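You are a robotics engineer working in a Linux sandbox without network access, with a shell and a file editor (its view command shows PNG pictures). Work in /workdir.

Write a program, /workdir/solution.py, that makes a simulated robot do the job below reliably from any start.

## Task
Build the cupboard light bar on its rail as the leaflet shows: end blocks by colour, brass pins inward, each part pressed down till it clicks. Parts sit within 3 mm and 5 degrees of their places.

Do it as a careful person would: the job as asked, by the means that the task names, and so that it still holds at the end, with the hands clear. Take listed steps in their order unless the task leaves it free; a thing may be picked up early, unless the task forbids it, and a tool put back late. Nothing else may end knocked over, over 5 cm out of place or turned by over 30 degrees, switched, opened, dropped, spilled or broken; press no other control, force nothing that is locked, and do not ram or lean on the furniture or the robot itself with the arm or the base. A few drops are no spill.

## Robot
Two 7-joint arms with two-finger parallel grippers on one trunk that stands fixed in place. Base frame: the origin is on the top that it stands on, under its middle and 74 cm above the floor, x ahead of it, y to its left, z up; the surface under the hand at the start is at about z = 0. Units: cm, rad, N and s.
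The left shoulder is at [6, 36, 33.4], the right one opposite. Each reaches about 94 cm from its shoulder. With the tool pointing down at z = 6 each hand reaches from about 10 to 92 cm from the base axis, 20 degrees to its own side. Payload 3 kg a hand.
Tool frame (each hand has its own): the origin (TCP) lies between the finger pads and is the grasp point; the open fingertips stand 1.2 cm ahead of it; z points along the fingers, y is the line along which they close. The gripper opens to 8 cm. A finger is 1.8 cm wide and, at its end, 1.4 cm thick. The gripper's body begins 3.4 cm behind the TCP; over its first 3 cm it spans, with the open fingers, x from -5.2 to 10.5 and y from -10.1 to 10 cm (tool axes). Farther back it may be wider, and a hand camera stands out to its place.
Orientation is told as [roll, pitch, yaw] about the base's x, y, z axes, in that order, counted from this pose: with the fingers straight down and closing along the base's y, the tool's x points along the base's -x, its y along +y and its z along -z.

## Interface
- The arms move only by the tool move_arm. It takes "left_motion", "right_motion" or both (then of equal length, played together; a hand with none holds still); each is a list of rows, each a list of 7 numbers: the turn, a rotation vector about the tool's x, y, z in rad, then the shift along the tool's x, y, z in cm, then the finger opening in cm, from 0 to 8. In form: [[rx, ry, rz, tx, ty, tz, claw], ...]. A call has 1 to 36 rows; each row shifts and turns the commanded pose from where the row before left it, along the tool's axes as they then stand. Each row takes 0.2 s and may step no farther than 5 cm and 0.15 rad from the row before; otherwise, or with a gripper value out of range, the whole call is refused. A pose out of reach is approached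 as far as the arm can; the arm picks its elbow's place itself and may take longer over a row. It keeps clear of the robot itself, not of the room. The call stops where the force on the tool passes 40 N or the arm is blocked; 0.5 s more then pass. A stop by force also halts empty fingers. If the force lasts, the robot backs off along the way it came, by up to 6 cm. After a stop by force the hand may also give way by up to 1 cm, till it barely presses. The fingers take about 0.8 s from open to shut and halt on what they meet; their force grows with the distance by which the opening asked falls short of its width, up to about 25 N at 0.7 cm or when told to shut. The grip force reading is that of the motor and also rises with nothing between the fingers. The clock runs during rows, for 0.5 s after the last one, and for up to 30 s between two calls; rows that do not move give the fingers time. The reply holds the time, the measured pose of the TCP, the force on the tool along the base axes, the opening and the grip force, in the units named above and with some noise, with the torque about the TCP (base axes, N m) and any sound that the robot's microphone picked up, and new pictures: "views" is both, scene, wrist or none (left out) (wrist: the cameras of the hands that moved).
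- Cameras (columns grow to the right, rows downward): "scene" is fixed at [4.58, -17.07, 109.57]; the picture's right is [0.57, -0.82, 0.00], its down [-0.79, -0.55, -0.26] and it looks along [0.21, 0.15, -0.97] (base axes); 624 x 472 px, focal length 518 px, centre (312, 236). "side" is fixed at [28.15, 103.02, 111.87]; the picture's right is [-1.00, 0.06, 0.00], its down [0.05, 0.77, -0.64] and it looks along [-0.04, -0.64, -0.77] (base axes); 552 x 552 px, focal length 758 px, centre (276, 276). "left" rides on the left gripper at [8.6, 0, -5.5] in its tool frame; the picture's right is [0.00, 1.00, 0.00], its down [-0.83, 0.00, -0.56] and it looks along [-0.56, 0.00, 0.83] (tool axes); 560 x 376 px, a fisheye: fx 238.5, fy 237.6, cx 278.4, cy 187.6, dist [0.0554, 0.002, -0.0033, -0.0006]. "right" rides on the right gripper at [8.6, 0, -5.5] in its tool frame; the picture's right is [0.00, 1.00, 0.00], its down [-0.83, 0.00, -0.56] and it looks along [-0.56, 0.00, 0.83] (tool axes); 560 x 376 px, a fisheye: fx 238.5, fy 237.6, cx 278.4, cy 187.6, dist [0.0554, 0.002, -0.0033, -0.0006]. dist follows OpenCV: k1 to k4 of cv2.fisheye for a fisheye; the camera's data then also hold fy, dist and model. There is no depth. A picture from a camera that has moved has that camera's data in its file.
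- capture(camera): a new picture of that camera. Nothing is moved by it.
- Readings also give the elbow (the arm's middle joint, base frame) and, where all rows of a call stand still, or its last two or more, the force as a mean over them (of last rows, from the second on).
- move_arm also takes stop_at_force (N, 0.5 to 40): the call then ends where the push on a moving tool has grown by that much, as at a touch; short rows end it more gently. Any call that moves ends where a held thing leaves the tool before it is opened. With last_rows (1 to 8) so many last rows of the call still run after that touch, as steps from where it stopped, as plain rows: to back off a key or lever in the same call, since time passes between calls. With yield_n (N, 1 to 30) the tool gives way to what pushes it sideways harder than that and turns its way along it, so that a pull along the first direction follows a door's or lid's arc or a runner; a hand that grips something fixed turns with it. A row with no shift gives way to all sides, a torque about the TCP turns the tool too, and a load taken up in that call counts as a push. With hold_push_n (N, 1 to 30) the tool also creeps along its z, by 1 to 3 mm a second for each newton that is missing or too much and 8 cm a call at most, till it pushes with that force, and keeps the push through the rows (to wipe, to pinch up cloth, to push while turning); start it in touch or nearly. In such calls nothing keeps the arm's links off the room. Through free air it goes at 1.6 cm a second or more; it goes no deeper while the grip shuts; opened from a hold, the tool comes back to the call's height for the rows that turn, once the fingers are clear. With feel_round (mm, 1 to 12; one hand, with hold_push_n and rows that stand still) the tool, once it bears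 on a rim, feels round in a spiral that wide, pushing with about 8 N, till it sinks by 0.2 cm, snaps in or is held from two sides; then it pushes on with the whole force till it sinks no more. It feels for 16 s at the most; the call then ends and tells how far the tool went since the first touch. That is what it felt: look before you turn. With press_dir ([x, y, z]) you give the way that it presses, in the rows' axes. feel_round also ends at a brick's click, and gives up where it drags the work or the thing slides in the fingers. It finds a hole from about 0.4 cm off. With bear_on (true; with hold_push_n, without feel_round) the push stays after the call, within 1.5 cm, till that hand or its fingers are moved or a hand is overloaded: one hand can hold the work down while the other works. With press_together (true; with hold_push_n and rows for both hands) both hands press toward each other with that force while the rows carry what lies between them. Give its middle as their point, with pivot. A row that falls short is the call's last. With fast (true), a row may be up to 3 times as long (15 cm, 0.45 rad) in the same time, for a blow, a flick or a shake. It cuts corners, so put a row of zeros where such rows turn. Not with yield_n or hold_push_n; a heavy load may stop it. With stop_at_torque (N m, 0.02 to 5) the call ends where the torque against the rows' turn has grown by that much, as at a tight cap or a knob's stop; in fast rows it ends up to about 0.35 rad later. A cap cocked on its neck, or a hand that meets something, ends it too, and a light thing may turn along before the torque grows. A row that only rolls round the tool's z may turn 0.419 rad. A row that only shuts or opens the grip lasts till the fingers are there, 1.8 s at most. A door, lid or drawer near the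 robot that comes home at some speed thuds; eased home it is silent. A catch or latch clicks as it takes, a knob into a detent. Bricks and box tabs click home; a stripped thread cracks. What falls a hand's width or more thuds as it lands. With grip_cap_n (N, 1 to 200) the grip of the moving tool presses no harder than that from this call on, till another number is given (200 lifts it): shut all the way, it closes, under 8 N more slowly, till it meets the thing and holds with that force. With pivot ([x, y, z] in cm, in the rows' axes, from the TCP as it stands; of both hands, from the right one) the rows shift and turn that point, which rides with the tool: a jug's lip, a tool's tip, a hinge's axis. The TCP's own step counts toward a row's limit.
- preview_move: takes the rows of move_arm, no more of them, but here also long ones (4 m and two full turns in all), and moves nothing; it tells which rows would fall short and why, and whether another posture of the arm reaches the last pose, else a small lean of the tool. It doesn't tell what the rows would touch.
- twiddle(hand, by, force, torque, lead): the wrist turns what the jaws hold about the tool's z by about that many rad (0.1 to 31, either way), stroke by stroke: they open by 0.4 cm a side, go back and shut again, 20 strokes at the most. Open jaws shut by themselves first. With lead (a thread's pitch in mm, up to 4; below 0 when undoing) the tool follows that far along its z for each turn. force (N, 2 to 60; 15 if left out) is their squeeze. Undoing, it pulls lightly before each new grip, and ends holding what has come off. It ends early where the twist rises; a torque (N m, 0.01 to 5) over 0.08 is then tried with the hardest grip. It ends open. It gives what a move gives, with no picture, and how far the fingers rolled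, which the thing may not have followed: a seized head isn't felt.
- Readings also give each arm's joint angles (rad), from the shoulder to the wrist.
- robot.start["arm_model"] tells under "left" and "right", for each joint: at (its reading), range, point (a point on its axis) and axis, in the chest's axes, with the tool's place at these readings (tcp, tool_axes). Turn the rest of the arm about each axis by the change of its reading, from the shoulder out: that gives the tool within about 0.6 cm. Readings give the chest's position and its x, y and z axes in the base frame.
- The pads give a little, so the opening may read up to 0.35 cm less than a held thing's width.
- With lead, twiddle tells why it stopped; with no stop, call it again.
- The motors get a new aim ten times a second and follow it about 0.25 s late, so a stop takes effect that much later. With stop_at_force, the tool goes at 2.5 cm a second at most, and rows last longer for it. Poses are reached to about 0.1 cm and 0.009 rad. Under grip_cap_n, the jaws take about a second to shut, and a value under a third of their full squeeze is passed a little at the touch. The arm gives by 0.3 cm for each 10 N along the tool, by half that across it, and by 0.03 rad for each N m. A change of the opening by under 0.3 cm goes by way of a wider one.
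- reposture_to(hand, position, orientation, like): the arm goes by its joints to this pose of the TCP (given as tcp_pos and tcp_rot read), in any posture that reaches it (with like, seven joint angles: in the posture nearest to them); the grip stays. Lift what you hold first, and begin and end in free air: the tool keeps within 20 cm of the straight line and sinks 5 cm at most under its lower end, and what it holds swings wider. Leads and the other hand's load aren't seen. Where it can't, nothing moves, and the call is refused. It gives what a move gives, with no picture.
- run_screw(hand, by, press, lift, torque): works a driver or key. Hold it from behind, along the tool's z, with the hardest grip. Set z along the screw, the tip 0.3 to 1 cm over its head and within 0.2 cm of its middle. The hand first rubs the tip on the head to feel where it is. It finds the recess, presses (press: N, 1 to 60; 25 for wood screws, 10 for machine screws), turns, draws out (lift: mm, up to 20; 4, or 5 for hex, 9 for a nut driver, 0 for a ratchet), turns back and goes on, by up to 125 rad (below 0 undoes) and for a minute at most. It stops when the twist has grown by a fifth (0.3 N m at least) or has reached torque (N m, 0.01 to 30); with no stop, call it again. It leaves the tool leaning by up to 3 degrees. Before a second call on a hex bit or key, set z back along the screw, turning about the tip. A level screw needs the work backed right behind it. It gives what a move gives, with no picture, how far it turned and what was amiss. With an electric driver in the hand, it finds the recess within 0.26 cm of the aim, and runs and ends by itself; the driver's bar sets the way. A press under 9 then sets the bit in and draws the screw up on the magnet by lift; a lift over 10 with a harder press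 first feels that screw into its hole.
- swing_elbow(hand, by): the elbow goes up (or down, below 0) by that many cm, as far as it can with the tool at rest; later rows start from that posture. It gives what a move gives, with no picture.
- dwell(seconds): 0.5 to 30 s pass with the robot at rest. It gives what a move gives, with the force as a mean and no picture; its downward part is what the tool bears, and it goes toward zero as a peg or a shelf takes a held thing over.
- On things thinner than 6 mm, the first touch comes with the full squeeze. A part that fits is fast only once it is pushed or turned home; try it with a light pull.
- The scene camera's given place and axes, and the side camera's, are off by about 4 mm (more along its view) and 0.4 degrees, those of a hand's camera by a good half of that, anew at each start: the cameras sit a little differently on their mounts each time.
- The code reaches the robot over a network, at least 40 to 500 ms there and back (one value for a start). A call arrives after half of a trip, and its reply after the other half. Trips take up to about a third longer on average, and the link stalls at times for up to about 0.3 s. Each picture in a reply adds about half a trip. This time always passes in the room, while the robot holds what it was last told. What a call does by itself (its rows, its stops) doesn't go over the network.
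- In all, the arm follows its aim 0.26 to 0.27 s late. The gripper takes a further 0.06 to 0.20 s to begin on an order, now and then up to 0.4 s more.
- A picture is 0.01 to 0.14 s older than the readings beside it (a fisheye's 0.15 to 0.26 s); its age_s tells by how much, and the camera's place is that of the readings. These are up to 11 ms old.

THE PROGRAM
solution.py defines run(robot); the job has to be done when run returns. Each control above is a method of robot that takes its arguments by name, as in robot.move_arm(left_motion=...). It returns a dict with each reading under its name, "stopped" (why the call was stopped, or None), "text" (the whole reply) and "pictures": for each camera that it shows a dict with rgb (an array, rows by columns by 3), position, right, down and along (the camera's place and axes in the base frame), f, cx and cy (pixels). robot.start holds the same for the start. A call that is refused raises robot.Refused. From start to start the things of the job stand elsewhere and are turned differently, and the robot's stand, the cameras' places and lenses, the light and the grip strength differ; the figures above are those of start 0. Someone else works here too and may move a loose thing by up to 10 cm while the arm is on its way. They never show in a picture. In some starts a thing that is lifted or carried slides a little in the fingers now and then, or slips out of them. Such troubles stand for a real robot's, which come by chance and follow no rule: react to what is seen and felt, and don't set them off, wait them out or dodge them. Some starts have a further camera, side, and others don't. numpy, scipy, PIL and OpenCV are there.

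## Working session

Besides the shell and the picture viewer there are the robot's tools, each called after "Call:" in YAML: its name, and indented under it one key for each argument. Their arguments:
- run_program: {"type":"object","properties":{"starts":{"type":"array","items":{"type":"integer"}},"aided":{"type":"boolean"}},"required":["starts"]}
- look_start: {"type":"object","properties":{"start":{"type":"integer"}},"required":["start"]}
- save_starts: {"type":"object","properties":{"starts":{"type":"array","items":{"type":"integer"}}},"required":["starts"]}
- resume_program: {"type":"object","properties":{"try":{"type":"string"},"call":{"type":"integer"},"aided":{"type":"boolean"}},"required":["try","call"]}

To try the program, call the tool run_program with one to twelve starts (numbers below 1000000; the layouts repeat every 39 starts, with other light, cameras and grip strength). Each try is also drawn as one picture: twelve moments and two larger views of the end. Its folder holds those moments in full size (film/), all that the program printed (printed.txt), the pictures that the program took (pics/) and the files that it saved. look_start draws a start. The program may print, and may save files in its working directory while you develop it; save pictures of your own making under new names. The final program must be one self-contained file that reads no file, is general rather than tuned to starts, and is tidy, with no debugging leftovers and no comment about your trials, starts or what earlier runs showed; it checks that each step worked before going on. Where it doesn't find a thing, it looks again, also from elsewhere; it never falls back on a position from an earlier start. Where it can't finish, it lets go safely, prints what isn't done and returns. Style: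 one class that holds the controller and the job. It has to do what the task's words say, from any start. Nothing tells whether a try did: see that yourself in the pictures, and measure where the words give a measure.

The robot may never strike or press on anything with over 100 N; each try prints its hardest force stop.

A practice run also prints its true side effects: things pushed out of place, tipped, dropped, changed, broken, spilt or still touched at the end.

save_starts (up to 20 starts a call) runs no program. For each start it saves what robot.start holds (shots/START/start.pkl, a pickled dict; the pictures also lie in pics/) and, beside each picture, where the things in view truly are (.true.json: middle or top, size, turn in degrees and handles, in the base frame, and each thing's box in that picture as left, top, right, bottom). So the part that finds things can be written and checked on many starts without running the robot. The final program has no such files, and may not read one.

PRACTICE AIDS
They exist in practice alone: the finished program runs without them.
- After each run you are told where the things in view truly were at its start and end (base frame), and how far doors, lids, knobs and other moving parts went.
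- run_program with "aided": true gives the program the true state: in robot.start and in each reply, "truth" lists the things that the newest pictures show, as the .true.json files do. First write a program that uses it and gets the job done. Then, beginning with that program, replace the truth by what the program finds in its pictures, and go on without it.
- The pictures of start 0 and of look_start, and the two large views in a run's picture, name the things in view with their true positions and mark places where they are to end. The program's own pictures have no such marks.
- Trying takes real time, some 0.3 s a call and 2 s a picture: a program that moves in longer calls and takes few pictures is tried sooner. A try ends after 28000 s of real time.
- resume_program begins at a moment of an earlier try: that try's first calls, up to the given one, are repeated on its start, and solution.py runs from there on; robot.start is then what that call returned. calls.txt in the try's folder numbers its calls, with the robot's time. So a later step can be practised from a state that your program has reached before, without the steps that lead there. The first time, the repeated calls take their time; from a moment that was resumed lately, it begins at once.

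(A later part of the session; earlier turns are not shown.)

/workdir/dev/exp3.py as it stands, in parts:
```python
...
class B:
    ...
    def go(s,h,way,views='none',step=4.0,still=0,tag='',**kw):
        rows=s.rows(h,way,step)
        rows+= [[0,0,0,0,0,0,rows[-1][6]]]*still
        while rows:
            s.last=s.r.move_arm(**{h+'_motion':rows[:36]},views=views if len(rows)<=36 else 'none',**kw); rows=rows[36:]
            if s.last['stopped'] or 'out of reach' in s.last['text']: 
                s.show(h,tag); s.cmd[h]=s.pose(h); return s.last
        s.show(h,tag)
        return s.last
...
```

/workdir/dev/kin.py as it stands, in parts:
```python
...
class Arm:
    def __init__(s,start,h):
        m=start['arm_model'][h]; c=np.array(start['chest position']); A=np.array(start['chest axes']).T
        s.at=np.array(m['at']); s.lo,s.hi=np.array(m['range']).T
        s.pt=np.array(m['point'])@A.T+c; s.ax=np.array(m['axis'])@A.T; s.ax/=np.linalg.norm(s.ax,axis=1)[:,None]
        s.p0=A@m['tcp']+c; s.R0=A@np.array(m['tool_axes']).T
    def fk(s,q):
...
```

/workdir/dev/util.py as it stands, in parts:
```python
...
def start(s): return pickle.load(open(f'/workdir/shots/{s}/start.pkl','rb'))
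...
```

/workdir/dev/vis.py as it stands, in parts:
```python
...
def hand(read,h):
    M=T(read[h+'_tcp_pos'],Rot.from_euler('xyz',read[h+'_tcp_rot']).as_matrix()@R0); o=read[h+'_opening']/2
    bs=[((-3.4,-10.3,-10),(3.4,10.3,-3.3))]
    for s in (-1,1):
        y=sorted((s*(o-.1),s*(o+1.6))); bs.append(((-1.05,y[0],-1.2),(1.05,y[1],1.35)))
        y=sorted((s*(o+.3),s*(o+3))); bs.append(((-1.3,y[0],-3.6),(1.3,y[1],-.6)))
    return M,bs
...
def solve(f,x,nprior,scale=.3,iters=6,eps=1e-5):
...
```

```bash
cd /workdir/dev; cat > motion.py <<'E'
from itertools import product
from types import SimpleNamespace

import cv2
import numpy as np
from scipy import ndimage
from scipy.spatial.transform import Rotation

HANDS = ('left', 'right')
SIDE = {'left': 1, 'right': -1}
DOWN = np.diag([-1., 1., -1., 1.])
CAMERA = np.array([8.6, 0, -5.5])
CLUTTER_HEIGHT = 29.0
CELL = 0.5

HAND_BALLS = np.array(
    [(0, y, -5.5, 2.2) for y in np.linspace(-8.1, 8.1, 7)]
    + [(0, y, -8.7, 2.7) for y in np.linspace(-7.5, 7.5, 5)]
    + [(x, y, -4.2, 0.85) for x in (-1.2, 1.2) for y in (-9.5, 9.5)]
    + [(-3.7, 0, -5.5, 2.0), (-3.7, 0, -7.2, 2.0), (9, 0, -6.2, 2.1), (5.5, 0, -8, 1.2),
       (0, -5.3, -13, 3.6), (0, 0, -13, 4.5), (0, 0, -19, 4.6), (0, 0, -25, 4.6)])
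FINGER_BALLS = np.array([(-0.3, 0.7, 0.5, 0.75), (0.3, 0.7, 0.5, 0.75), (0, 0.8, -0.7, 1.0), (0, 1.5, -2.3, 1.2)])
ARM_BALLS = ((1, 2, 0.5, 7), (1, 2, 1, 7), (3, 3, 0, 7.5), (3, 4, 0.3, 7), (3, 4, 0.55, 6), (3, 4, 0.8, 6), (4, 4, 0, 6))
POSTURES = np.array([(0, 0.3, 0, 2.3, 0, 0.6)] + [np.multiply(q, (s, 1, s, 1, s, 1)) for s in (1, -1) for q in (
    (0.6, 0.5, -0.6, 2.3, 0.4, 0.6), (1.2, 0.9, -1.1, 2.4, 0.9, 0.9), (1.4, 1.3, -1.4, 2.5, 1.3, 1.2))])


def pose(x=0., y=0., z=0., roll=0., pitch=0., yaw=0.):
    values = np.stack(np.broadcast_arrays(x, y, z, roll, pitch, yaw), -1).astype(float)
    out = np.zeros(values.shape[:-1] + (4, 4))
    out[..., :3, :3] = Rotation.from_euler('xyz', values[..., 3:].reshape(-1, 3)).as_matrix().reshape(out[..., :3, :3].shape)
    out[..., :3, 3], out[..., 3, 3] = values[..., :3], 1
    return out


def apply(frame, points):
    return points @ np.swapaxes(frame[..., :3, :3], -1, -2) + frame[..., None, :3, 3]


def heading(frame):
    return np.arctan2(frame[..., 1, 0], frame[..., 0, 0])


def wrap(angle):
    return (angle + np.pi) % (2 * np.pi) - np.pi


def raised(frame, by):
    return pose(z=by) @ frame


class Motion:
    def __init__(self, robot):
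        self.robot = robot
        self.reply = robot.start
        self.arms = {hand: self.read_arm(hand) for hand in HANDS}
        self.aim = {hand: self.tool(hand) for hand in HANDS}
        self.opening = {hand: 8.0 for hand in HANDS}
        self.busy = None
        self.wall = 60.0
        self.field = None

    def read_arm(self, hand):
        model = self.reply['arm_model'][hand]
        chest = pose(*self.reply['chest position'])
        chest[:3, :3] = np.transpose(self.reply['chest axes'])
        tool = pose(*model['tcp'])
        tool[:3, :3] = np.transpose(model['tool_axes'])
        axes = np.array(model['axis']) @ chest[:3, :3].T
        axes /= np.linalg.norm(axes, axis=1, keepdims=True)
        low, high = np.transpose(model['range'])
        return SimpleNamespace(at=np.array(model['at']), low=low, high=high, axes=axes,
                               points=apply(chest, np.array(model['point'])), tool=chest @ tool)

    def tool(self, hand):
        return pose(*self.reply[hand + '_tcp_pos'], *self.reply[hand + '_tcp_rot']) @ DOWN

    def joints(self, hand):
        return np.array(self.reply[hand + '_joint angles'])

    def forward(self, hand, q):
        arm = self.arms[hand]
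        frame = np.tile(np.eye(4), (len(q), 1, 1))
        points, axes = [], []
        for point, axis, angle in zip(arm.points, arm.axes, (q - arm.at).T):
            points.append(frame[:, :3, :3] @ point + frame[:, :3, 3])
            axes.append(frame[:, :3, :3] @ axis)
            step = np.tile(np.eye(4), (len(q), 1, 1))
            step[:, :3, :3] = Rotation.from_rotvec(angle[:, None] * axis).as_matrix()
            step[:, :3, 3] = point - step[:, :3, :3] @ point
            frame = frame @ step
        return frame @ arm.tool, np.stack(points, 1), np.stack(axes, 1)

    def inverse(self, hand, q, goal, steps):
        arm = self.arms[hand]
        for step in range(steps + 1):
            tool, points, axes = self.forward(hand, q)
            turn = Rotation.from_matrix(goal[..., :3, :3] @ tool[:, :3, :3].transpose(0, 2, 1)).as_rotvec()
            error = np.hstack([(goal[..., :3, 3] - tool[:, :3, 3]) / 30, turn])
            if step == steps:
                return q, np.linalg.norm(error, axis=1) < 0.004
            jacobian = np.dstack([np.cross(axes, tool[:, None, :3, 3] - points) / 30, axes])
            change = (jacobian @ np.linalg.solve(jacobian.transpose(0, 2, 1) @ jacobian + 1e-4 * np.eye(6), error[..., None]))[..., 0]
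            change /= np.maximum(1, abs(change).max(1, keepdims=True) / 0.4)
            q = np.clip(q + change, arm.low + 0.02, arm.high - 0.02)

    def postures(self, hand, goals):
        arm = self.arms[hand]
        goals = np.repeat(goals, len(POSTURES), 0)
        bearing = np.arctan2(*(goals[:, 1::-1, 3] - arm.points[0, 1::-1]).T)
        middle = (arm.low[6] + arm.high[6]) / 2
        q = np.zeros((len(goals), 7))
        q[:, :6] = np.tile(POSTURES, (len(goals) // len(POSTURES), 1))
        q[:, 0] -= bearing
        q[:, 6] = middle + wrap(heading(goals @ DOWN) - heading(self.forward(hand, q)[0] @ DOWN) - middle)
        return self.inverse(hand, np.clip(q, arm.low, arm.high), goals, 14)

    def follow(self, hand, q, path):
        track, good = [], True
        for index in range(path.shape[-3]):
            q, reached = self.inverse(hand, q, path[..., index, :, :], 3)
            track.append(q)
            good = good & reached
        return np.stack(track, 1), good

    def strain(self, hand, q):
        arm = self.arms[hand]
        margin = np.minimum(q - arm.low, arm.high - q)
        margin[..., 3] = np.minimum(margin[..., 3] * 2, q[..., 3] - 0.55)
        return (np.maximum(0, 0.35 - margin).max(-1) / 0.25) ** 2 * 2 + 0.3 * abs(q[..., 4])

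    def hand_balls(self, tool, opening):
        fingers = np.vstack([(FINGER_BALLS + (0, opening / 2, 0, 0)) * (1, side, 1, 1) for side in (1, -1)])
        balls = np.vstack([fingers, HAND_BALLS])
        return apply(tool, balls[:, :3]), balls[:, 3]

    def arm_balls(self, points):
        centres = np.stack([points[:, a] * (1 - s) + points[:, b] * s for a, b, s, _ in ARM_BALLS], 1)
        return centres, np.array([ball[3] for ball in ARM_BALLS])

    def room_gap(self, points):
        if self.field is None:
            gap = points[..., 2] - CLUTTER_HEIGHT
        else:
            cells = np.moveaxis((points - self.corner) / CELL, -1, 0)
            gap = ndimage.map_coordinates(self.field, cells, order=1, mode='nearest')
            gap = np.maximum(gap, points[..., 2] - CLUTTER_HEIGHT)
        return np.minimum(gap, self.wall - points[..., 0])

    def body_gap(self, points):
        x, y, z = np.moveaxis(points, -1, 0)
        gaps = [np.hypot(x, y) - 3.8, np.maximum(np.maximum(x - 7.8, abs(y) - 3.2), z - 5)]
        for arm in self.arms.values():
            bx, by, bz = arm.points[0]
            gaps.append(np.hypot(np.hypot(x - bx, y - by), np.maximum(0, z - bz)) - np.interp(z, (13, 17), (10.0, 8.0)))
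        return np.min(gaps, 0)

    def hand_gaps(self, tool, opening):
        centres, radii = self.hand_balls(tool, opening)
        return (self.room_gap(centres) - radii).min(-1), (self.body_gap(centres) - radii).min(-1)

    def gaps(self, hand, q, opening):
        tool, points, _ = self.forward(hand, q.reshape(-1, 7))
        room, body = self.hand_gaps(tool, opening)
        centres, radii = self.arm_balls(points)
        room = np.minimum(room, (np.minimum(self.room_gap(centres), centres[..., 2]) - radii).min(-1))
        body = np.minimum(body, (self.body_gap(centres[:, 4:]) - radii[4:]).min(-1) + 1.5)
        body = np.minimum(body, (np.linalg.norm(centres[..., :2], axis=-1) - 3.8 - radii).min(-1))
        other = HANDS[hand == 'left']
        away, sizes = self.arm_balls(self.forward(other, self.joints(other)[None])[1])
        away, sizes = np.vstack([away[0], apply(self.tool(other), np.array([[0, 0, -7.], [0, 0, -20.]]))]), np.r_[sizes, 11, 6]
        centres = np.concatenate([centres, apply(tool, np.array([[0, 0, -7.], [0, 0, -20.]]))], 1)
        apart = np.linalg.norm(centres[:, :, None] - away, axis=-1) - sizes - sizes[:, None]
        return room.reshape(q.shape[:-1]), np.minimum(body, apart.min((1, 2))).reshape(q.shape[:-1])

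    def rows(self, hand, path, step):
        rows, now = [], self.aim[hand]
        for goal in path:
            turn = Rotation.from_matrix(now[:3, :3].T @ goal[:3, :3]).as_rotvec()
            shift = goal[:3, 3] - now[:3, 3]
            count = int(max(np.linalg.norm(shift) / step, np.linalg.norm(turn) / 0.14)) + 1
            for index in range(count):
                axes = now[:3, :3] @ Rotation.from_rotvec(turn * index / count).as_matrix()
                rows.append([*(turn / count).tolist(), *(shift @ axes / count).tolist(), self.opening[hand]])
            now = goal
        return rows

    def move(self, hand, path, step=4.0, rest=0, **options):
        rows = self.rows(hand, path, step) + [[0.] * 6 + [self.opening[hand]]] * rest
        for first in range(0, len(rows), 36):
            self.reply = self.robot.move_arm(**{hand + '_motion': rows[first:first + 36]}, views='none', **options)
            if self.reply['stopped'] or 'out of reach' in self.reply['text']:
                self.aim[hand] = self.tool(hand)
                return False
        self.aim[hand] = path[-1] if len(path) else self.aim[hand]
        return True

    def swing(self, hand, q):
        goal = self.forward(hand, q[None])[0][0]
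        angles = Rotation.from_matrix((goal @ DOWN)[:3, :3]).as_euler('xyz')
        try:
            self.reply = self.robot.reposture_to(hand=hand, position=goal[:3, 3].tolist(), orientation=angles.tolist(), like=q.tolist())
        except self.robot.Refused as e:
            print('refused', e)
            return False
        self.aim[hand] = self.tool(hand)
        return not self.reply['stopped'] and abs(self.joints(hand) - q).max() < 0.3

    def travel(self, hand, goal):
        if self.busy not in (None, hand):
            self.park(self.busy)
        self.busy = hand
        ends = np.stack([self.joints(hand), goal])
        tools = self.forward(hand, ends)[0]
        want = min(3.5, self.gaps(hand, ends, self.opening[hand])[0].min() - 0.3)
        routes = []
        for height, via in product((0, 12, 22, CLUTTER_HEIGHT + 7), ([], [self.rest_posture(hand)])):
            lifts = np.maximum(0, height - tools[:, 2, 3])
            rise, good = self.follow(hand, ends, raised(tools[:, None], lifts[:, None] * np.linspace(0.2, 1, 5)))
            stops = [rise[0, -1], *via, rise[1, -1]]
            line = np.vstack([np.linspace(a, b, 25) for a, b in zip(stops, stops[1:])])
            room, body = self.gaps(hand, line, self.opening[hand])
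            room = np.minimum(room, self.forward(hand, line)[0][:, 2, 3] - 2)
            upright = self.gaps(hand, rise, self.opening[hand])[0].min()
            cost = (20 * max(0, (3.5 if height else max(want, 2)) - room.min()) + 10 * max(0, min(want, 1) - upright)
                    + 20 * max(0, -body.min()) + 100 * (not good.all()) + height / 20 + 2 * len(via))
            routes.append((cost, lifts, stops))
        cost, lifts, stops = min(routes, key=lambda route: route[0])
        print('travel', hand, round(cost, 1), lifts.round(), len(stops), tools[1, :3, 3].round(1))
        if lifts[0] > 0 and not self.move(hand, [raised(tools[0], lifts[0])]):
            return False
        if not all(self.swing(hand, q) for q in stops[1:]):
            return False
        return lifts[1] == 0 or self.move(hand, [tools[1]], stop_at_force=None)

    def rest_posture(self, hand):
        goal = pose(32, 45 * SIDE[hand], 50) @ DOWN
        return self.postures(hand, goal[None])[0][0]

    def park(self, hand):
        self.busy = hand
        self.travel(hand, self.rest_posture(hand))
        self.busy = None

    def vantage(self, eye, facing):
        eye = np.array(eye, float)
        choices = list(product((0, 0.8, -0.8, 1.6, -1.6), (0, 5, 10), (0, 6, -6)))
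        turn, dx, dy = np.transpose(choices)
        dx = dx * np.sign(35 - eye[0])
        goals = pose(eye[0] + dx, eye[1] + dy, eye[2], pitch=-0.35, yaw=facing + turn) @ DOWN @ pose(*-CAMERA)
        best = (np.inf,)
        for hand in HANDS:
            q, good = self.postures(hand, goals)
            room, body = self.gaps(hand, q, 8)
            cost = np.repeat(2 * abs(turn) + np.hypot(dx, dy) / 3, len(POSTURES)) + self.strain(hand, q) - SIDE[hand] * np.clip(eye[1], -20, 20) / 20
            cost[~good | (room < 2.5) | (body < 2)] = np.inf
            if cost.min() < best[0]:
                best = (cost.min(), hand, q[cost.argmin()])
        return best[1:]
E
cat > /tmp/t.py <<'E'
import sys,time; sys.path.insert(0,'/workdir/dev')
from motion import *; import util
np.set_printoptions(suppress=True,precision=2,linewidth=150)
s=util.start(0)
m=Motion(SimpleNamespace(start=s)); m.wall=73
for h in HANDS:
    q=m.rest_posture(h); print(q); T=m.forward(h,q[None])[0][0]
    m.reply[h+'_joint angles']=q; m.reply[h+'_tcp_pos']=T[:3,3]
g=pose(40,20,5,pitch=-.35)@DOWN; print(apply(g,CAMERA[None]))
q,good=m.postures('left',(pose(40,20,5)@DOWN)[None]); print(q,good); print(m.forward('left',q)[1][:,3])
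q,good=m.postures('left',(pose(28,36,2,yaw=-1.57)@DOWN)[None]); print(q,good,m.gaps('left',q,4)[1],m.strain('left',q)); print(m.forward('left',q)[1][:,3])
for cy in (5,50):
  for dx,f,ys in ((-10,0,(36,12,-12,-34)),(6,None,(40,14,-14,-38)),(24,np.pi,(34,0,-32))):
    for dy in ys:
        t=time.time(); r=m.vantage((28+dx,cy+dy,36),f if f is not None else -np.sign(dy)*np.pi/2)
        if r: T=m.forward(r[0],r[1][None])[0][0]; print((28+dx,cy+dy),r[0],r[1],apply(T,CAMERA[None]),np.degrees(heading(T@DOWN)).round(),round(time.time()-t,2))
        else: print((28+dx,cy+dy),None)
E
python3 /tmp/t.py
```

```text
[-0.33 -0.88  0.    2.38  0.    1.64 -0.33]
[ 0.   -0.9  -0.19  2.38 -0.15  1.66 -0.13]
[[30.04 20.    7.22]]
[[ 0.44  0.22  0.    2.77 -0.    0.15  0.44]
 [ 1.04  0.26 -0.46  2.74  0.62  0.2  -0.01]
 [ 1.79  0.61 -1.09  2.65  1.29  0.56 -0.45]
 [ 2.07  1.2  -1.3   2.63  1.61  1.12 -0.52]
 [-0.17  0.26  0.46  2.74 -0.62  0.2   0.89]
 [-0.91  0.61  1.09  2.65 -1.29  0.56  1.33]
 [-1.19  1.2   1.3   2.63 -1.61  1.12  1.4 ]] [ True  True  True  True  True  True  True]
[[19.48 29.64 62.44]
 [16.88 24.55 61.97]
 [ 8.51 13.57 57.01]
 [-1.52  5.65 42.87]
 [21.74 34.9  61.97]
 [24.85 48.34 57.01]
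 [24.56 61.13 42.88]]
[[ 0.    0.19 -0.    3.02 -0.   -0.24 -1.57]
 [-0.41  0.26  0.55  3.02  0.52 -0.27 -1.95]
 [ 1.42  0.46 -0.89  2.95  1.87  0.37 -2.88]
 [ 1.99  1.06 -1.12  3.02  1.95  1.01 -2.59]
 [ 0.41  0.25 -0.55  3.02 -0.52 -0.27 -1.19]
 [-1.42  0.46  0.88  2.95 -1.88  0.37 -0.26]
 [-1.99  1.06  1.12  3.02 -1.96  1.01 -0.55]] [False False  True False False  True False] [ 6.15  6.1   1.71 -5.02  6.1   1.71  1.86] [3.08 3.23 1.64 3.66 3.23 1.64 3.66]
[[20.11 35.99 62.84]
 [21.27 37.89 62.19]
 [15.09 18.5  59.43]
 [ 0.74  6.24 45.8 ]
 [21.26 34.11 62.2 ]
 [15.09 53.47 59.43]
 [ 0.72 65.74 45.81]]
(18, 41) left [ 2.25  1.18 -2.49  2.89  0.86  1.13 -0.81] [[28. 41. 36.]] -0.0 0.12
(18, 17) left [ 1.28 -1.12 -0.38  2.92 -0.69  1.22  1.3 ] [[18. 17. 36.]] 0.0 0.1
(18, -7) right [ 0.79 -0.71  0.24  2.76 -0.17  0.89  1.08] [[18. -7. 36.]] -0.0 0.1
(18, -29) right [-2.    1.21  2.61  2.92 -0.82  1.23  1.11] [[ 23. -23.  36.]] -0.0 0.1
(34, 45) left [ 0.48 -1.05 -0.59  2.82 -0.17  1.24 -1.38] [[34. 45. 36.]] -90.0 0.1
(34, 19) left [ 1.33 -0.76 -0.64  2.72 -0.25  0.83 -0.65] [[34. 19. 36.]] -90.0 0.1
(34, -9) right [ 0.67 -0.38  0.19  2.53  0.44  0.77 -1.  ] [[34. -9. 36.]] 90.0 0.1
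(34, -33) right [ 0.58 -1.02 -0.33  2.84  0.05  1.43 -1.95] [[ 34. -33.  36.]] 136.0 0.1
(52, 39) left [-0.07 -0.35 -0.    2.38 -0.02  1.46 -3.2 ] [[52. 39. 36.]] 180.0 0.1
(52, 5) left [ 1.53 -0.08 -0.88  2.08  0.15  1.39 -2.53] [[52.  5. 36.]] -180.0 0.1
(52, -27) right [ 0.9  -0.41 -0.63  2.36 -0.12  1.46 -2.76] [[ 52. -27.  36.]] -180.0 0.1
(18, 86) left [-0.45 -0.09 -0.77  2.17  0.34  0.94 -1.42] [[18. 86. 36.]] 0.0 0.1
(18, 62) left [-0.39 -0.94 -0.59  2.82 -0.27  0.93 -0.69] [[18. 62. 36.]] 0.0 0.1
(18, 38) left [ 2.36  1.21 -2.48  2.9   0.85  1.13 -0.7 ] [[28. 38. 36.]] -0.0 0.1
(18, 16) left [ 1.32 -1.08 -0.39  2.9  -0.71  1.21  1.33] [[18. 16. 36.]] -0.0 0.1
(34, 90) left [-2.    0.18  0.99  1.89  0.04  1.45 -2.58] [[34. 90. 36.]] -90.0 0.1
(34, 64) left [ 0.09 -0.72 -0.71  2.57 -0.13  1.33 -1.98] [[34. 64. 36.]] -90.0 0.1
(34, 36) left [-0.78 -1.05  0.58  2.85  0.2   1.12  1.07] [[34. 36. 36.]] 90.0 0.1
(34, 12) left [-1.34  1.09  2.26  2.54 -0.83  1.85 -3.37] [[34. 12. 36.]] 90.0 0.11
(52, 84) left [ 0.19  1.16 -1.67  1.58  0.81  1.7   1.67] [[52. 84. 36.]] 180.0 0.1
(52, 50) left [ 0.63 -0.45 -0.85  2.31 -0.37  1.52 -3.16] [[52. 50. 36.]] 180.0 0.13
(52, 18) left [ 1.34 -0.38 -0.86  2.28 -0.1   1.42 -2.55] [[52. 18. 36.]] 180.0 0.11
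```

```bash
cd /workdir/dev; python3 - <<'E'
s=open('motion.py').read()
s=s.replace("""        q[:, 0] -= bearing
        q[:, 6] = middle + wrap(heading(goals @ DOWN) - heading(self.forward(hand, q)[0] @ DOWN) - middle)
""","""        q[:, 0] += bearing * arm.axes[0, 2]
        tool, _, axes = self.forward(hand, q)
        q[:, 6] = middle + wrap((heading(goals @ DOWN) - heading(tool @ DOWN)) * np.sign(axes[:, 6, 2]) - middle)
""")
s=s.replace("+ 0.3 * abs(q[..., 4])","+ 0.3 * abs(q[..., 4]) + 0.3 * q[..., 2] ** 2")
open('motion.py','w').write(s)
E
python3 /tmp/t.py | head -2; python3 /tmp/t.py | tail -22
cat > h_survey.py <<'E'


def run(robot):
    import pickle
    m = Motion(robot)
    rail = [t for t in robot.start['truth'] if t['name'] == 'light rail'][0]
    cx, cy = rail['centre'][:2]
    m.wall = 100
    rows = {h: m.rows(h, [raised(m.aim[h], 44 - m.aim[h][2, 3])], 1e9) for h in HANDS}
    m.reply = robot.move_arm(**{h + '_motion': [[0, 0, 0, *(np.array(rows[h][0][3:6]) / 5).tolist(), 8]] * 5 for h in HANDS}, views='none')
    m.aim = {h: m.tool(h) for h in HANDS}
    for h in HANDS:
        m.park(h)
    m.wall = cx + 40
    out = []
    def snap(cam):
        pic = robot.capture(camera=cam)['pictures'][cam]
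        pic = dict(pic, rgb=cv2.imencode('.png', pic['rgb'])[1])
        out.append(dict(cam=cam, pic=pic, read={k: v for k, v in m.reply.items() if k not in ('pictures', 'text', 'truth')}))
    for cam in ('scene', 'left', 'right'):
        snap(cam)
    spots = [(dx, dy, f if f is not None else -np.sign(dy) * np.pi / 2) for dx, f, ys in ((-10, 0, (36, 12, -12, -34)), (6, None, (40, 14, -14, -38)), (24, np.pi, (34, 0, -32))) for dy in ys]
    plans = [m.vantage((cx + dx, cy + dy, 36), f) for dx, dy, f in spots]
    for h in HANDS:
        for p in plans:
            if p and p[0] == h:
                ok = m.travel(*p)
                if not ok: print('FAILED', m.reply['text'][-200:], p[1].round(2), m.joints(h))
                m.move(h, [], rest=1)
                snap(h)
    pickle.dump(dict(start={k: v for k, v in robot.start.items() if k != 'pictures'}, views=out), open('survey.pkl', 'wb'))
E
cat motion.py h_survey.py > ../solution.py
```

```text
[-0.33 -0.88  0.    2.38  0.    1.64 -0.33]
[-0.33 -0.88 -0.    2.38 -0.    1.64 -0.33]
(18, 41) left [-0.64 -1.05  0.46  2.92  0.63  0.96 -0.63] [[28. 41. 36.]] 0.0 0.15
(18, 17) left [ 1.28 -1.12 -0.38  2.92 -0.69  1.22  1.3 ] [[18. 17. 36.]] 0.0 0.18
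(18, -7) right [ 1.03 -0.69  0.01  2.75 -0.37  0.93  1.24] [[18. -7. 36.]] -0.0 0.13
(18, -29) right [ 0.96 -1.13 -0.4   2.94 -0.67  1.11  0.99] [[ 23. -23.  36.]] -0.0 0.16
(34, 45) left [-0.13 -0.87 -0.05  2.81  0.32  1.28 -1.83] [[34. 45. 36.]] -90.0 0.15
(34, 19) left [ 0.67 -0.62  0.01  2.71  0.37  0.86 -1.11] [[34. 19. 36.]] -90.0 0.23
(34, -9) right [ 0.83 -0.38  0.04  2.53  0.35  0.74 -0.94] [[34. -9. 36.]] 90.0 0.13
(34, -33) right [ 0.3  -0.87 -0.04  2.84  0.35  1.1  -1.44] [[ 34. -33.  36.]] 90.0 0.11
(52, 39) left [-0.07 -0.35 -0.    2.38 -0.02  1.46 -3.2 ] [[52. 39. 36.]] 180.0 0.12
(52, 5) left [ 0.59 -0.05  0.04  2.08  0.21  1.4  -2.58] [[52.  5. 36.]] -180.0 0.12
(52, -27) right [ 0.2  -0.33  0.01  2.36  0.07  1.45 -2.96] [[ 52. -27.  36.]] 180.0 0.11
(18, 86) left [-1.36 -0.06  0.11  2.17  0.42  0.96 -1.47] [[18. 86. 36.]] 0.0 0.12
(18, 62) left [-0.97 -0.8  -0.02  2.82  0.34  0.95 -1.16] [[18. 62. 36.]] 0.0 0.12
(18, 38) left [-0.53 -1.07  0.46  2.93  0.6   0.95 -0.51] [[28. 38. 36.]] 0.0 0.12
(18, 16) left [ 1.32 -1.08 -0.39  2.9  -0.71  1.21  1.33] [[18. 16. 36.]] -0.0 0.14
(34, 90) left [-1.1   0.1   0.03  1.88  0.16  1.46 -2.68] [[34. 90. 36.]] -90.0 0.14
(34, 64) left [-0.72 -0.53  0.    2.56  0.27  1.36 -2.38] [[34. 64. 36.]] -90.0 0.16
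(34, 36) left [-0.2  -0.89  0.05  2.84 -0.34  1.15  1.54] [[34. 36. 36.]] 90.0 0.16
(34, 12) left [-0.15 -0.82  0.68  2.64  0.15  1.32  1.85] [[34. 12. 36.]] 90.0 0.13
(52, 84) left [ 0.19  1.16 -1.67  1.58  0.81  1.7   1.67] [[52. 84. 36.]] 180.0 0.15
(52, 50) left [ 0.63 -0.45 -0.85  2.31 -0.37  1.52 -3.16] [[52. 50. 36.]] 180.0 0.12
(52, 18) left [ 0.38 -0.24  0.02  2.28  0.14  1.43 -2.79] [[52. 18. 36.]] 180.0 0.12
```

Call:
run_program:
  starts: [0,6]
  aided: true

```text
start 0: the program ran to its end; ended at 73 s after 42 calls; force stops 0; side effects: none; picture: runs/008_start0/film.png
truly, at the start (base frame, cm): light rail middle [29.6, 8.5, 0.6], turned -91.0 degrees; lamp module middle [37.8, 21.2, 1.1], turned 114.0 degrees; lamp module middle [18.0, 19.3, 1.1], turned 155.0 degrees; lamp module middle [37.1, 4.3, 1.1], turned -78.0 degrees; lamp module middle [18.3, -21.0, 1.1], turned 169.0 degrees; power block middle [37.5, 31.2, 1.1], turned -154.0 degrees; sensor block middle [43.4, -22.9, 1.1], turned -64.0 degrees; link piece middle [22.0, 34.2, 0.7], turned -172.0 degrees; link piece middle [33.7, 43.9, 0.7], turned 90.0 degrees; link piece middle [13.4, -7.1, 0.7], turned 116.0 degrees; link piece middle [46.4, 1.0, 0.7], turned 76.0 degrees; link piece middle [40.8, 41.0, 0.7], turned 1.0 degrees; opal cover middle [17.7, 5.0, 1.2], turned -36.0 degrees; opal cover middle [46.8, 10.0, 1.2], turned -104.0 degrees; opal cover middle [38.4, -10.1, 1.2], turned 115.0 degrees; opal cover middle [56.5, -22.2, 1.2], turned -122.0 degrees
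truly, at the end (base frame, cm): light rail middle [29.6, 8.5, 0.6], turned -91.0 degrees; lamp module middle [37.8, 21.2, 1.1], turned 114.0 degrees; lamp module middle [18.0, 19.3, 1.1], turned 155.0 degrees; lamp module middle [37.1, 4.3, 1.1], turned -78.0 degrees; lamp module middle [18.3, -21.0, 1.1], turned 169.0 degrees; power block middle [37.5, 31.2, 1.1], turned -154.0 degrees; sensor block middle [43.4, -22.9, 1.1], turned -64.0 degrees; link piece middle [22.0, 34.2, 0.7], turned -172.0 degrees; link piece middle [33.7, 43.9, 0.7], turned 90.0 degrees; link piece middle [13.4, -7.1, 0.7], turned 116.0 degrees; link piece middle [46.4, 1.0, 0.7], turned 76.0 degrees; link piece middle [40.8, 41.0, 0.7], turned 1.0 degrees; opal cover middle [17.7, 5.0, 1.2], turned -36.0 degrees; opal cover middle [46.8, 10.0, 1.2], turned -104.0 degrees; opal cover middle [38.4, -10.1, 1.2], turned 115.0 degrees; opal cover middle [56.5, -22.2, 1.2], turned -122.0 degrees
travel left 0.0 [0. 0.] 2 [32. 45. 50.]
travel right 0.0 [0. 0.] 2 [ 32. -45.  50.]
travel left 0.0 [0. 0.] 2 [34.6 50.5 33.8]
travel left 0.0 [0. 0.] 2 [29.6 20.5 33.8]
travel left 0.0 [0. 0.] 2 [ 29.6 -25.5  33.8]
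travel left 0.0 [0. 0.] 2 [35.6 38.5 33.8]
travel left 0.0 [0. 0.] 2 [35.6 12.5 33.8]
travel left 1.8 [2. 2.] 2 [43.6 42.5 33.8]
travel left 0.0 [0. 0.] 2 [43.6  8.5 33.8]
travel left 0.0 [0. 0.] 2 [32. 45. 50.]
travel right 0.0 [0. 0.] 2 [29.6 -3.5 33.8]
travel right 0.2 [0. 0.] 2 [35.6  4.5 33.8]
travel right 0.0 [0. 0.] 2 [ 35.6 -19.5  33.8]
travel right 0.0 [0. 0.] 2 [ 43.6 -23.5  33.8]

start 6: the program ran to its end; ended at 87 s after 46 calls; force stops 0; side effects: none; picture: runs/008_start6/film.png
truly, at the start (base frame, cm): light rail middle [27.7, 53.8, 0.6], turned -90.0 degrees; lamp module middle [34.9, 70.7, 1.1], turned -75.0 degrees; lamp module middle [8.2, 78.7, 1.1], turned 9.0 degrees; lamp module middle [37.4, 51.6, 1.1], turned 71.0 degrees; lamp module middle [36.0, 36.9, 1.1], turned -110.0 degrees; power block middle [49.1, 83.0, 1.1], turned 62.0 degrees; sensor block middle [39.0, 28.0, 1.1], turned 12.0 degrees; link piece middle [37.6, 84.2, 0.7], turned -165.0 degrees; link piece middle [20.2, 72.9, 0.7], turned -13.0 degrees; link piece middle [43.3, 42.3, 0.7], turned -83.0 degrees; link piece middle [46.5, 50.7, 0.7], turned -167.0 degrees; link piece middle [34.9, 61.3, 0.7], turned -27.0 degrees; opal cover middle [44.8, 63.7, 1.2], turned 124.0 degrees; opal cover middle [20.0, 84.7, 1.2], turned -120.0 degrees; opal cover middle [13.6, 58.8, 1.2], turned 130.0 degrees; opal cover middle [52.8, 25.1, 1.2], turned 25.0 degrees
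truly, at the end (base frame, cm): light rail middle [27.7, 53.8, 0.6], turned -90.0 degrees; lamp module middle [34.9, 70.7, 1.1], turned -75.0 degrees; lamp module middle [8.2, 78.7, 1.1], turned 9.0 degrees; lamp module middle [37.4, 51.6, 1.1], turned 71.0 degrees; lamp module middle [36.0, 36.9, 1.1], turned -110.0 degrees; power block middle [49.1, 83.0, 1.1], turned 62.0 degrees; sensor block middle [39.0, 28.0, 1.1], turned 12.0 degrees; link piece middle [37.6, 84.2, 0.7], turned -165.0 degrees; link piece middle [20.2, 72.9, 0.7], turned -13.0 degrees; link piece middle [43.3, 42.3, 0.7], turned -83.0 degrees; link piece middle [46.5, 50.7, 0.7], turned -167.0 degrees; link piece middle [34.9, 61.3, 0.7], turned -27.0 degrees; opal cover middle [44.8, 63.7, 1.2], turned 124.0 degrees; opal cover middle [20.0, 84.7, 1.2], turned -120.0 degrees; opal cover middle [13.6, 58.8, 1.2], turned 130.0 degrees; opal cover middle [52.8, 25.1, 1.2], turned 25.0 degrees
travel left 0.0 [0. 0.] 2 [32. 45. 50.]
travel right 0.0 [0. 0.] 2 [ 32. -45.  50.]
travel left 0.0 [0. 0.] 2 [27.7 89.8 33.8]
travel left 0.0 [0. 0.] 2 [27.7 65.8 33.8]
travel left 0.0 [0. 0.] 2 [37.7 41.8 33.8]
travel left 0.0 [0. 0.] 2 [27.7 19.8 33.8]
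travel left 0.0 [0. 0.] 2 [33.7 83.8 33.8]
travel left 0.0 [0. 0.] 2 [33.7 57.8 33.8]
travel left 1.8 [2. 2.] 2 [33.7 49.8 33.8]
travel left 0.0 [0. 0.] 2 [33.7 25.8 33.8]
travel left 91.8 [2. 2.] 3 [41.7 87.8 33.8]
travel left 40.3 [2. 2.] 2 [41.7 53.8 33.8]
travel left 0.0 [0. 0.] 2 [41.7 21.8 33.8]
```

```bash
cd /workdir/dev; sed -i "s/        print('travel', hand, round/        if cost > 5: print('travel', hand, round/; s/product((0, 12, 22, CLUTTER_HEIGHT + 7)/product((0, 12, 22, CLUTTER_HEIGHT + 7, CLUTTER_HEIGHT + 16)/" motion.py; cat motion.py h_survey.py > ../solution.py
```

```text
(no output)
```

Call:
run_program:
  starts: [21,23,26,16,22,35]
  aided: true

```text
start 21: the program ran to its end; ended at 62 s after 42 calls; force stops 0; side effects: none; picture: runs/009_start21/film.png
truly, at the start (base frame, cm): light rail middle [28.5, 5.5, 0.6], turned -90.0 degrees; lamp module middle [14.2, 7.7, 1.1], turned 59.0 degrees; lamp module middle [36.4, 22.4, 1.1], turned -87.0 degrees; lamp module middle [35.1, 1.4, 1.1], turned -98.0 degrees; lamp module middle [34.8, -16.7, 1.1], turned -87.0 degrees; power block middle [34.9, 32.8, 1.1], turned 18.0 degrees; sensor block middle [37.7, -25.6, 1.1], turned -18.0 degrees; link piece middle [52.2, 36.0, 0.7], turned -155.0 degrees; link piece middle [42.7, 32.9, 0.7], turned 167.0 degrees; link piece middle [44.8, -21.0, 0.7], turned -34.0 degrees; link piece middle [39.8, -19.5, 0.7], turned -19.0 degrees; link piece middle [40.6, 39.9, 0.7], turned 132.0 degrees; opal cover middle [46.6, 23.1, 1.2], turned -107.0 degrees; opal cover middle [44.8, 13.8, 1.2], turned -124.0 degrees; opal cover middle [42.4, 1.1, 1.2], turned -115.0 degrees; opal cover middle [42.8, -8.8, 1.2], turned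 48.0 degrees
truly, at the end (base frame, cm): light rail middle [28.5, 5.5, 0.6], turned -90.0 degrees; lamp module middle [14.2, 7.7, 1.1], turned 59.0 degrees; lamp module middle [36.4, 22.4, 1.1], turned -87.0 degrees; lamp module middle [35.1, 1.4, 1.1], turned -98.0 degrees; lamp module middle [34.8, -16.7, 1.1], turned -87.0 degrees; power block middle [34.9, 32.8, 1.1], turned 18.0 degrees; sensor block middle [37.7, -25.6, 1.1], turned -18.0 degrees; link piece middle [52.2, 36.0, 0.7], turned -155.0 degrees; link piece middle [42.7, 32.9, 0.7], turned 167.0 degrees; link piece middle [44.8, -21.0, 0.7], turned -34.0 degrees; link piece middle [39.8, -19.5, 0.7], turned -19.0 degrees; link piece middle [40.6, 39.9, 0.7], turned 132.0 degrees; opal cover middle [46.6, 23.1, 1.2], turned -107.0 degrees; opal cover middle [44.8, 13.8, 1.2], turned -124.0 degrees; opal cover middle [42.4, 1.1, 1.2], turned -115.0 degrees; opal cover middle [42.8, -8.8, 1.2], turned 48.0 degrees

start 23: the program ran to its end; ended at 67 s after 43 calls; force stops 0; side effects: none; picture: runs/009_start23/film.png
truly, at the start (base frame, cm): light rail middle [19.6, 20.1, 0.6], turned -90.0 degrees; lamp module middle [46.4, 40.3, 1.1], turned -173.0 degrees; lamp module middle [27.1, 53.3, 1.1], turned 169.0 degrees; lamp module middle [27.1, 9.8, 1.1], turned -98.0 degrees; lamp module middle [25.0, -6.2, 1.1], turned -90.0 degrees; power block middle [36.7, 28.0, 1.1], turned -164.0 degrees; sensor block middle [35.2, -15.1, 1.1], turned 170.0 degrees; link piece middle [41.7, 48.1, 0.7], turned -112.0 degrees; link piece middle [29.6, 35.6, 0.7], turned -176.0 degrees; link piece middle [7.5, -11.4, 0.7], turned -134.0 degrees; link piece middle [33.5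, -9.0, 0.7], turned -121.0 degrees; link piece middle [26.2, 43.3, 0.7], turned -16.0 degrees; opal cover middle [27.8, 26.5, 1.2], turned 22.0 degrees; opal cover middle [8.9, 24.3, 1.2], turned -1.0 degrees; opal cover middle [33.9, 6.8, 1.2], turned -109.0 degrees; opal cover middle [34.6, -3.0, 1.2], turned -176.0 degrees
truly, at the end (base frame, cm): light rail middle [19.6, 20.1, 0.6], turned -90.0 degrees; lamp module middle [46.4, 40.3, 1.1], turned -173.0 degrees; lamp module middle [27.1, 53.3, 1.1], turned 169.0 degrees; lamp module middle [27.1, 9.8, 1.1], turned -98.0 degrees; lamp module middle [25.0, -6.2, 1.1], turned -90.0 degrees; power block middle [36.7, 28.0, 1.1], turned -164.0 degrees; sensor block middle [35.2, -15.1, 1.1], turned 170.0 degrees; link piece middle [41.7, 48.1, 0.7], turned -112.0 degrees; link piece middle [29.6, 35.6, 0.7], turned -176.0 degrees; link piece middle [7.5, -11.4, 0.7], turned -134.0 degrees; link piece middle [33.5, -9.0, 0.7], turned -121.0 degrees; link piece middle [26.2, 43.3, 0.7], turned -16.0 degrees; opal cover middle [27.8, 26.5, 1.2], turned 22.0 degrees; opal cover middle [8.9, 24.3, 1.2], turned -1.0 degrees; opal cover middle [33.9, 6.8, 1.2], turned -109.0 degrees; opal cover middle [34.6, -3.0, 1.2], turned -176.0 degrees
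travel left 261.5 [11. 11.] 2 [33.6 54.1 33.8]
FAILED [1.0, 0.0, 0.0], [0.0, 1.0, 0.0], [0.0, 0.0, 1.0]]
hardest press of base, trunk or arm so far: 42 N
stops so far: 1
stopped (left hand): the arm was blocked; the commanded pose is now the measured one [-2.32  1.06  2.15  2.42 -0.74  1.86 -2.9 ] [-1.08   0.227  1.531  1.862  0.18   2.026 -1.684]
travel left 136.8 [0. 0.] 2 [33.6 20.1 33.8]
refused it found no way there; nothing moved
FAILED right_elbow: [-12.18, -30.28, 59.8]
chest position: [0.01, -0.0, 33.39]
chest axes: [[1.0, 0.0, 0.0], [0.0, 1.0, 0.0], [0.0, 0.0, 1.0]]
hardest press of base, trunk or arm so far: 42 N
stops so far: 1 [ 1.49  0.26 -0.14  1.75 -0.35  1.08  1.51] [-0.316 -0.878 -0.009  2.382 -0.009  1.637 -0.323]

start 26: the program ran to its end; ended at 62 s after 44 calls; force stops 0; side effects: none; picture: runs/009_start26/film.png
truly, at the start (base frame, cm): light rail middle [24.2, 11.1, 0.6], turned -90.0 degrees; lamp module middle [35.9, 28.6, 1.1], turned -66.0 degrees; lamp module middle [32.2, 15.6, 1.1], turned -71.0 degrees; lamp module middle [11.5, 20.4, 1.1], turned 75.0 degrees; lamp module middle [29.7, -10.1, 1.1], turned -90.0 degrees; power block middle [29.3, 47.1, 1.1], turned 164.0 degrees; sensor block middle [14.9, -15.8, 1.1], turned -152.0 degrees; link piece middle [27.6, 41.6, 0.7], turned 115.0 degrees; link piece middle [37.0, 45.3, 0.7], turned -36.0 degrees; link piece middle [40.2, -13.9, 0.7], turned -171.0 degrees; link piece middle [37.3, -17.9, 0.7], turned -18.0 degrees; link piece middle [48.7, 36.8, 0.7], turned 170.0 degrees; opal cover middle [37.2, -6.4, 1.2], turned 107.0 degrees; opal cover middle [38.7, 17.7, 1.2], turned -88.0 degrees; opal cover middle [37.7, 3.5, 1.2], turned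 -86.0 degrees; opal cover middle [10.6, 3.3, 1.2], turned -82.0 degrees
truly, at the end (base frame, cm): light rail middle [24.2, 11.1, 0.6], turned -90.0 degrees; lamp module middle [35.9, 28.6, 1.1], turned -66.0 degrees; lamp module middle [32.2, 15.6, 1.1], turned -71.0 degrees; lamp module middle [11.5, 20.4, 1.1], turned 75.0 degrees; lamp module middle [29.7, -10.1, 1.1], turned -90.0 degrees; power block middle [29.3, 47.1, 1.1], turned 164.0 degrees; sensor block middle [14.9, -15.8, 1.1], turned -152.0 degrees; link piece middle [27.6, 41.6, 0.7], turned 115.0 degrees; link piece middle [37.0, 45.3, 0.7], turned -36.0 degrees; link piece middle [40.2, -13.9, 0.7], turned -171.0 degrees; link piece middle [37.3, -17.9, 0.7], turned -18.0 degrees; link piece middle [48.7, 36.8, 0.7], turned 170.0 degrees; opal cover middle [37.2, -6.4, 1.2], turned 107.0 degrees; opal cover middle [38.7, 17.7, 1.2], turned -88.0 degrees; opal cover middle [37.7, 3.5, 1.2], turned -86.0 degrees; opal cover middle [10.6, 3.3, 1.2], turned -82.0 degrees
refused it found no way there; nothing moved
FAILED 3]
right_elbow: [-12.22, -29.92, 60.0]
left joints allow a turn about the tool's z of: [3.84, -3.491]
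chest position: [0.0, 0.01, 33.39]
chest axes: [[1.0, 0.0, 0.0], [0.0, 1.0, 0.0], [0.0, 0.0, 1.0]] [ 1.49  0.17 -0.14  1.88 -0.37  1.05  1.53] [-0.59  -0.904 -0.038  2.902  0.227  0.866 -0.745]
refused it found no way there; nothing moved
FAILED gles: [-0.314, -0.88, -0.01, 2.384, -0.009, 1.639, -0.323]
right_elbow: [-12.22, -29.92, 60.0]
chest position: [0.0, 0.01, 33.39]
chest axes: [[1.0, 0.0001, 0.0], [-0.0001, 1.0, 0.0], [0.0, 0.0, 1.0]] [ 1.49  0.17 -0.14  1.87 -0.37  1.05  1.53] [-0.314 -0.88  -0.01   2.384 -0.009  1.639 -0.323]

start 16: the program ran to its end; ended at 55 s after 41 calls; force stops 0; side effects: none; picture: runs/009_start16/film.png
truly, at the start (base frame, cm): light rail middle [20.5, 5.0, 0.6], turned 88.0 degrees; lamp module middle [37.3, 40.7, 1.1], turned 91.0 degrees; lamp module middle [43.8, 31.6, 1.1], turned 98.0 degrees; lamp module middle [30.4, 12.2, 1.1], turned -104.0 degrees; lamp module middle [34.3, -13.7, 1.1], turned -92.0 degrees; power block middle [47.2, 21.5, 1.1], turned 90.0 degrees; sensor block middle [42.3, -11.8, 1.1], turned -22.0 degrees; link piece middle [59.8, 34.3, 0.7], turned -116.0 degrees; link piece middle [17.4, 34.0, 0.7], turned 178.0 degrees; link piece middle [41.6, -18.0, 0.7], turned -11.0 degrees; link piece middle [41.6, -24.7, 0.7], turned 3.0 degrees; link piece middle [31.1, 36.4, 0.7], turned 168.0 degrees; opal cover middle [31.3, 23.9, 1.2], turned -105.0 degrees; opal cover middle [41.6, 10.9, 1.2], turned 36.0 degrees; opal cover middle [40.3, 1.8, 1.2], turned 15.0 degrees; opal cover middle [52.8, -18.8, 1.2], turned 174.0 degrees
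truly, at the end (base frame, cm): light rail middle [20.5, 5.0, 0.6], turned 88.0 degrees; lamp module middle [37.3, 40.7, 1.1], turned 91.0 degrees; lamp module middle [43.8, 31.6, 1.1], turned 98.0 degrees; lamp module middle [30.4, 12.2, 1.1], turned -104.0 degrees; lamp module middle [34.3, -13.7, 1.1], turned -92.0 degrees; power block middle [47.2, 21.5, 1.1], turned 90.0 degrees; sensor block middle [42.3, -11.8, 1.1], turned -22.0 degrees; link piece middle [59.8, 34.3, 0.7], turned -116.0 degrees; link piece middle [17.4, 34.0, 0.7], turned 178.0 degrees; link piece middle [41.6, -18.0, 0.7], turned -11.0 degrees; link piece middle [41.6, -24.7, 0.7], turned 3.0 degrees; link piece middle [31.1, 36.4, 0.7], turned 168.0 degrees; opal cover middle [31.3, 23.9, 1.2], turned -105.0 degrees; opal cover middle [41.6, 10.9, 1.2], turned 36.0 degrees; opal cover middle [40.3, 1.8, 1.2], turned 15.0 degrees; opal cover middle [52.8, -18.8, 1.2], turned 174.0 degrees
refused it found no way there; nothing moved
FAILED : [-0.316, -0.881, -0.009, 2.384, -0.007, 1.635, -0.323]
right_elbow: [-11.99, -30.03, 59.88]
chest position: [-0.01, 0.02, 33.4]
chest axes: [[1.0, -0.0002, 0.0], [0.0002, 1.0, 0.0], [0.0, 0.0, 1.0]] [ 0.77  0.19  0.7   1.88 -0.53  1.12  1.69] [-0.316 -0.878 -0.007  2.384 -0.01   1.637 -0.321]

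start 22: the program ran to its end; ended at 73 s after 42 calls; force stops 0; side effects: none; picture: runs/009_start22/film.png
truly, at the start (base frame, cm): light rail middle [28.5, 5.5, 0.6], turned -90.0 degrees; lamp module middle [55.5, 36.9, 1.1], turned 38.0 degrees; lamp module middle [36.9, 10.5, 1.1], turned 81.0 degrees; lamp module middle [19.2, 0.7, 1.1], turned -152.0 degrees; lamp module middle [34.0, -12.3, 1.1], turned -87.0 degrees; power block middle [33.8, 38.9, 1.1], turned -62.0 degrees; sensor block middle [33.9, -25.0, 1.1], turned -112.0 degrees; link piece middle [23.4, 11.5, 0.7], turned 90.0 degrees; link piece middle [20.4, 25.3, 0.7], turned -99.0 degrees; link piece middle [43.4, -19.2, 0.7], turned 4.0 degrees; link piece middle [16.7, -17.7, 0.7], turned 142.0 degrees; link piece middle [24.7, 35.9, 0.7], turned 150.0 degrees; opal cover middle [42.0, 28.5, 1.2], turned -156.0 degrees; opal cover middle [45.6, 11.4, 1.2], turned -106.0 degrees; opal cover middle [39.6, -0.2, 1.2], turned -53.0 degrees; opal cover middle [43.2, -11.6, 1.2], turned 179.0 degrees
truly, at the end (base frame, cm): light rail middle [28.5, 5.5, 0.6], turned -90.0 degrees; lamp module middle [55.5, 36.9, 1.1], turned 38.0 degrees; lamp module middle [36.9, 10.5, 1.1], turned 81.0 degrees; lamp module middle [19.2, 0.7, 1.1], turned -152.0 degrees; lamp module middle [34.0, -12.3, 1.1], turned -87.0 degrees; power block middle [33.8, 38.9, 1.1], turned -62.0 degrees; sensor block middle [33.9, -25.0, 1.1], turned -112.0 degrees; link piece middle [23.4, 11.5, 0.7], turned 90.0 degrees; link piece middle [20.4, 25.3, 0.7], turned -99.0 degrees; link piece middle [43.4, -19.2, 0.7], turned 4.0 degrees; link piece middle [16.7, -17.7, 0.7], turned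 142.0 degrees; link piece middle [24.7, 35.9, 0.7], turned 150.0 degrees; opal cover middle [42.0, 28.5, 1.2], turned -156.0 degrees; opal cover middle [45.6, 11.4, 1.2], turned -106.0 degrees; opal cover middle [39.6, -0.2, 1.2], turned -53.0 degrees; opal cover middle [43.2, -11.6, 1.2], turned 179.0 degrees

start 35: the program ran to its end; ended at 95 s after 48 calls; force stops 0; side effects: none; picture: runs/009_start35/film.png
truly, at the start (base frame, cm): light rail middle [30.3, 46.8, 0.6], turned -92.0 degrees; lamp module middle [51.7, 76.3, 1.1], turned -80.0 degrees; lamp module middle [21.7, 44.2, 1.1], turned 96.0 degrees; lamp module middle [37.2, 42.2, 1.1], turned -94.0 degrees; lamp module middle [45.1, 24.6, 1.1], turned -83.0 degrees; power block middle [38.1, 76.2, 1.1], turned -94.0 degrees; sensor block middle [37.5, 15.1, 1.1], turned 57.0 degrees; link piece middle [14.1, 49.9, 0.7], turned -112.0 degrees; link piece middle [43.3, 65.1, 0.7], turned 62.0 degrees; link piece middle [58.4, 15.2, 0.7], turned -143.0 degrees; link piece middle [31.4, 14.3, 0.7], turned 149.0 degrees; link piece middle [16.8, 66.3, 0.7], turned -46.0 degrees; opal cover middle [15.2, 75.4, 1.2], turned 10.0 degrees; opal cover middle [44.6, 53.2, 1.2], turned -52.0 degrees; opal cover middle [44.6, 41.7, 1.2], turned -112.0 degrees; opal cover middle [45.0, 33.9, 1.2], turned 1.0 degrees
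truly, at the end (base frame, cm): light rail middle [30.3, 46.8, 0.6], turned -92.0 degrees; lamp module middle [51.7, 76.3, 1.1], turned -80.0 degrees; lamp module middle [21.7, 44.2, 1.1], turned 96.0 degrees; lamp module middle [37.2, 42.2, 1.1], turned -94.0 degrees; lamp module middle [45.1, 24.6, 1.1], turned -83.0 degrees; power block middle [38.1, 76.2, 1.1], turned -94.0 degrees; sensor block middle [37.5, 15.1, 1.1], turned 57.0 degrees; link piece middle [14.1, 49.9, 0.7], turned -112.0 degrees; link piece middle [43.3, 65.1, 0.7], turned 62.0 degrees; link piece middle [58.4, 15.2, 0.7], turned -143.0 degrees; link piece middle [31.4, 14.3, 0.7], turned 149.0 degrees; link piece middle [16.8, 66.3, 0.7], turned -46.0 degrees; opal cover middle [15.2, 75.4, 1.2], turned 10.0 degrees; opal cover middle [44.6, 53.2, 1.2], turned -52.0 degrees; opal cover middle [44.6, 41.7, 1.2], turned -112.0 degrees; opal cover middle [45.0, 33.9, 1.2], turned 1.0 degrees
```

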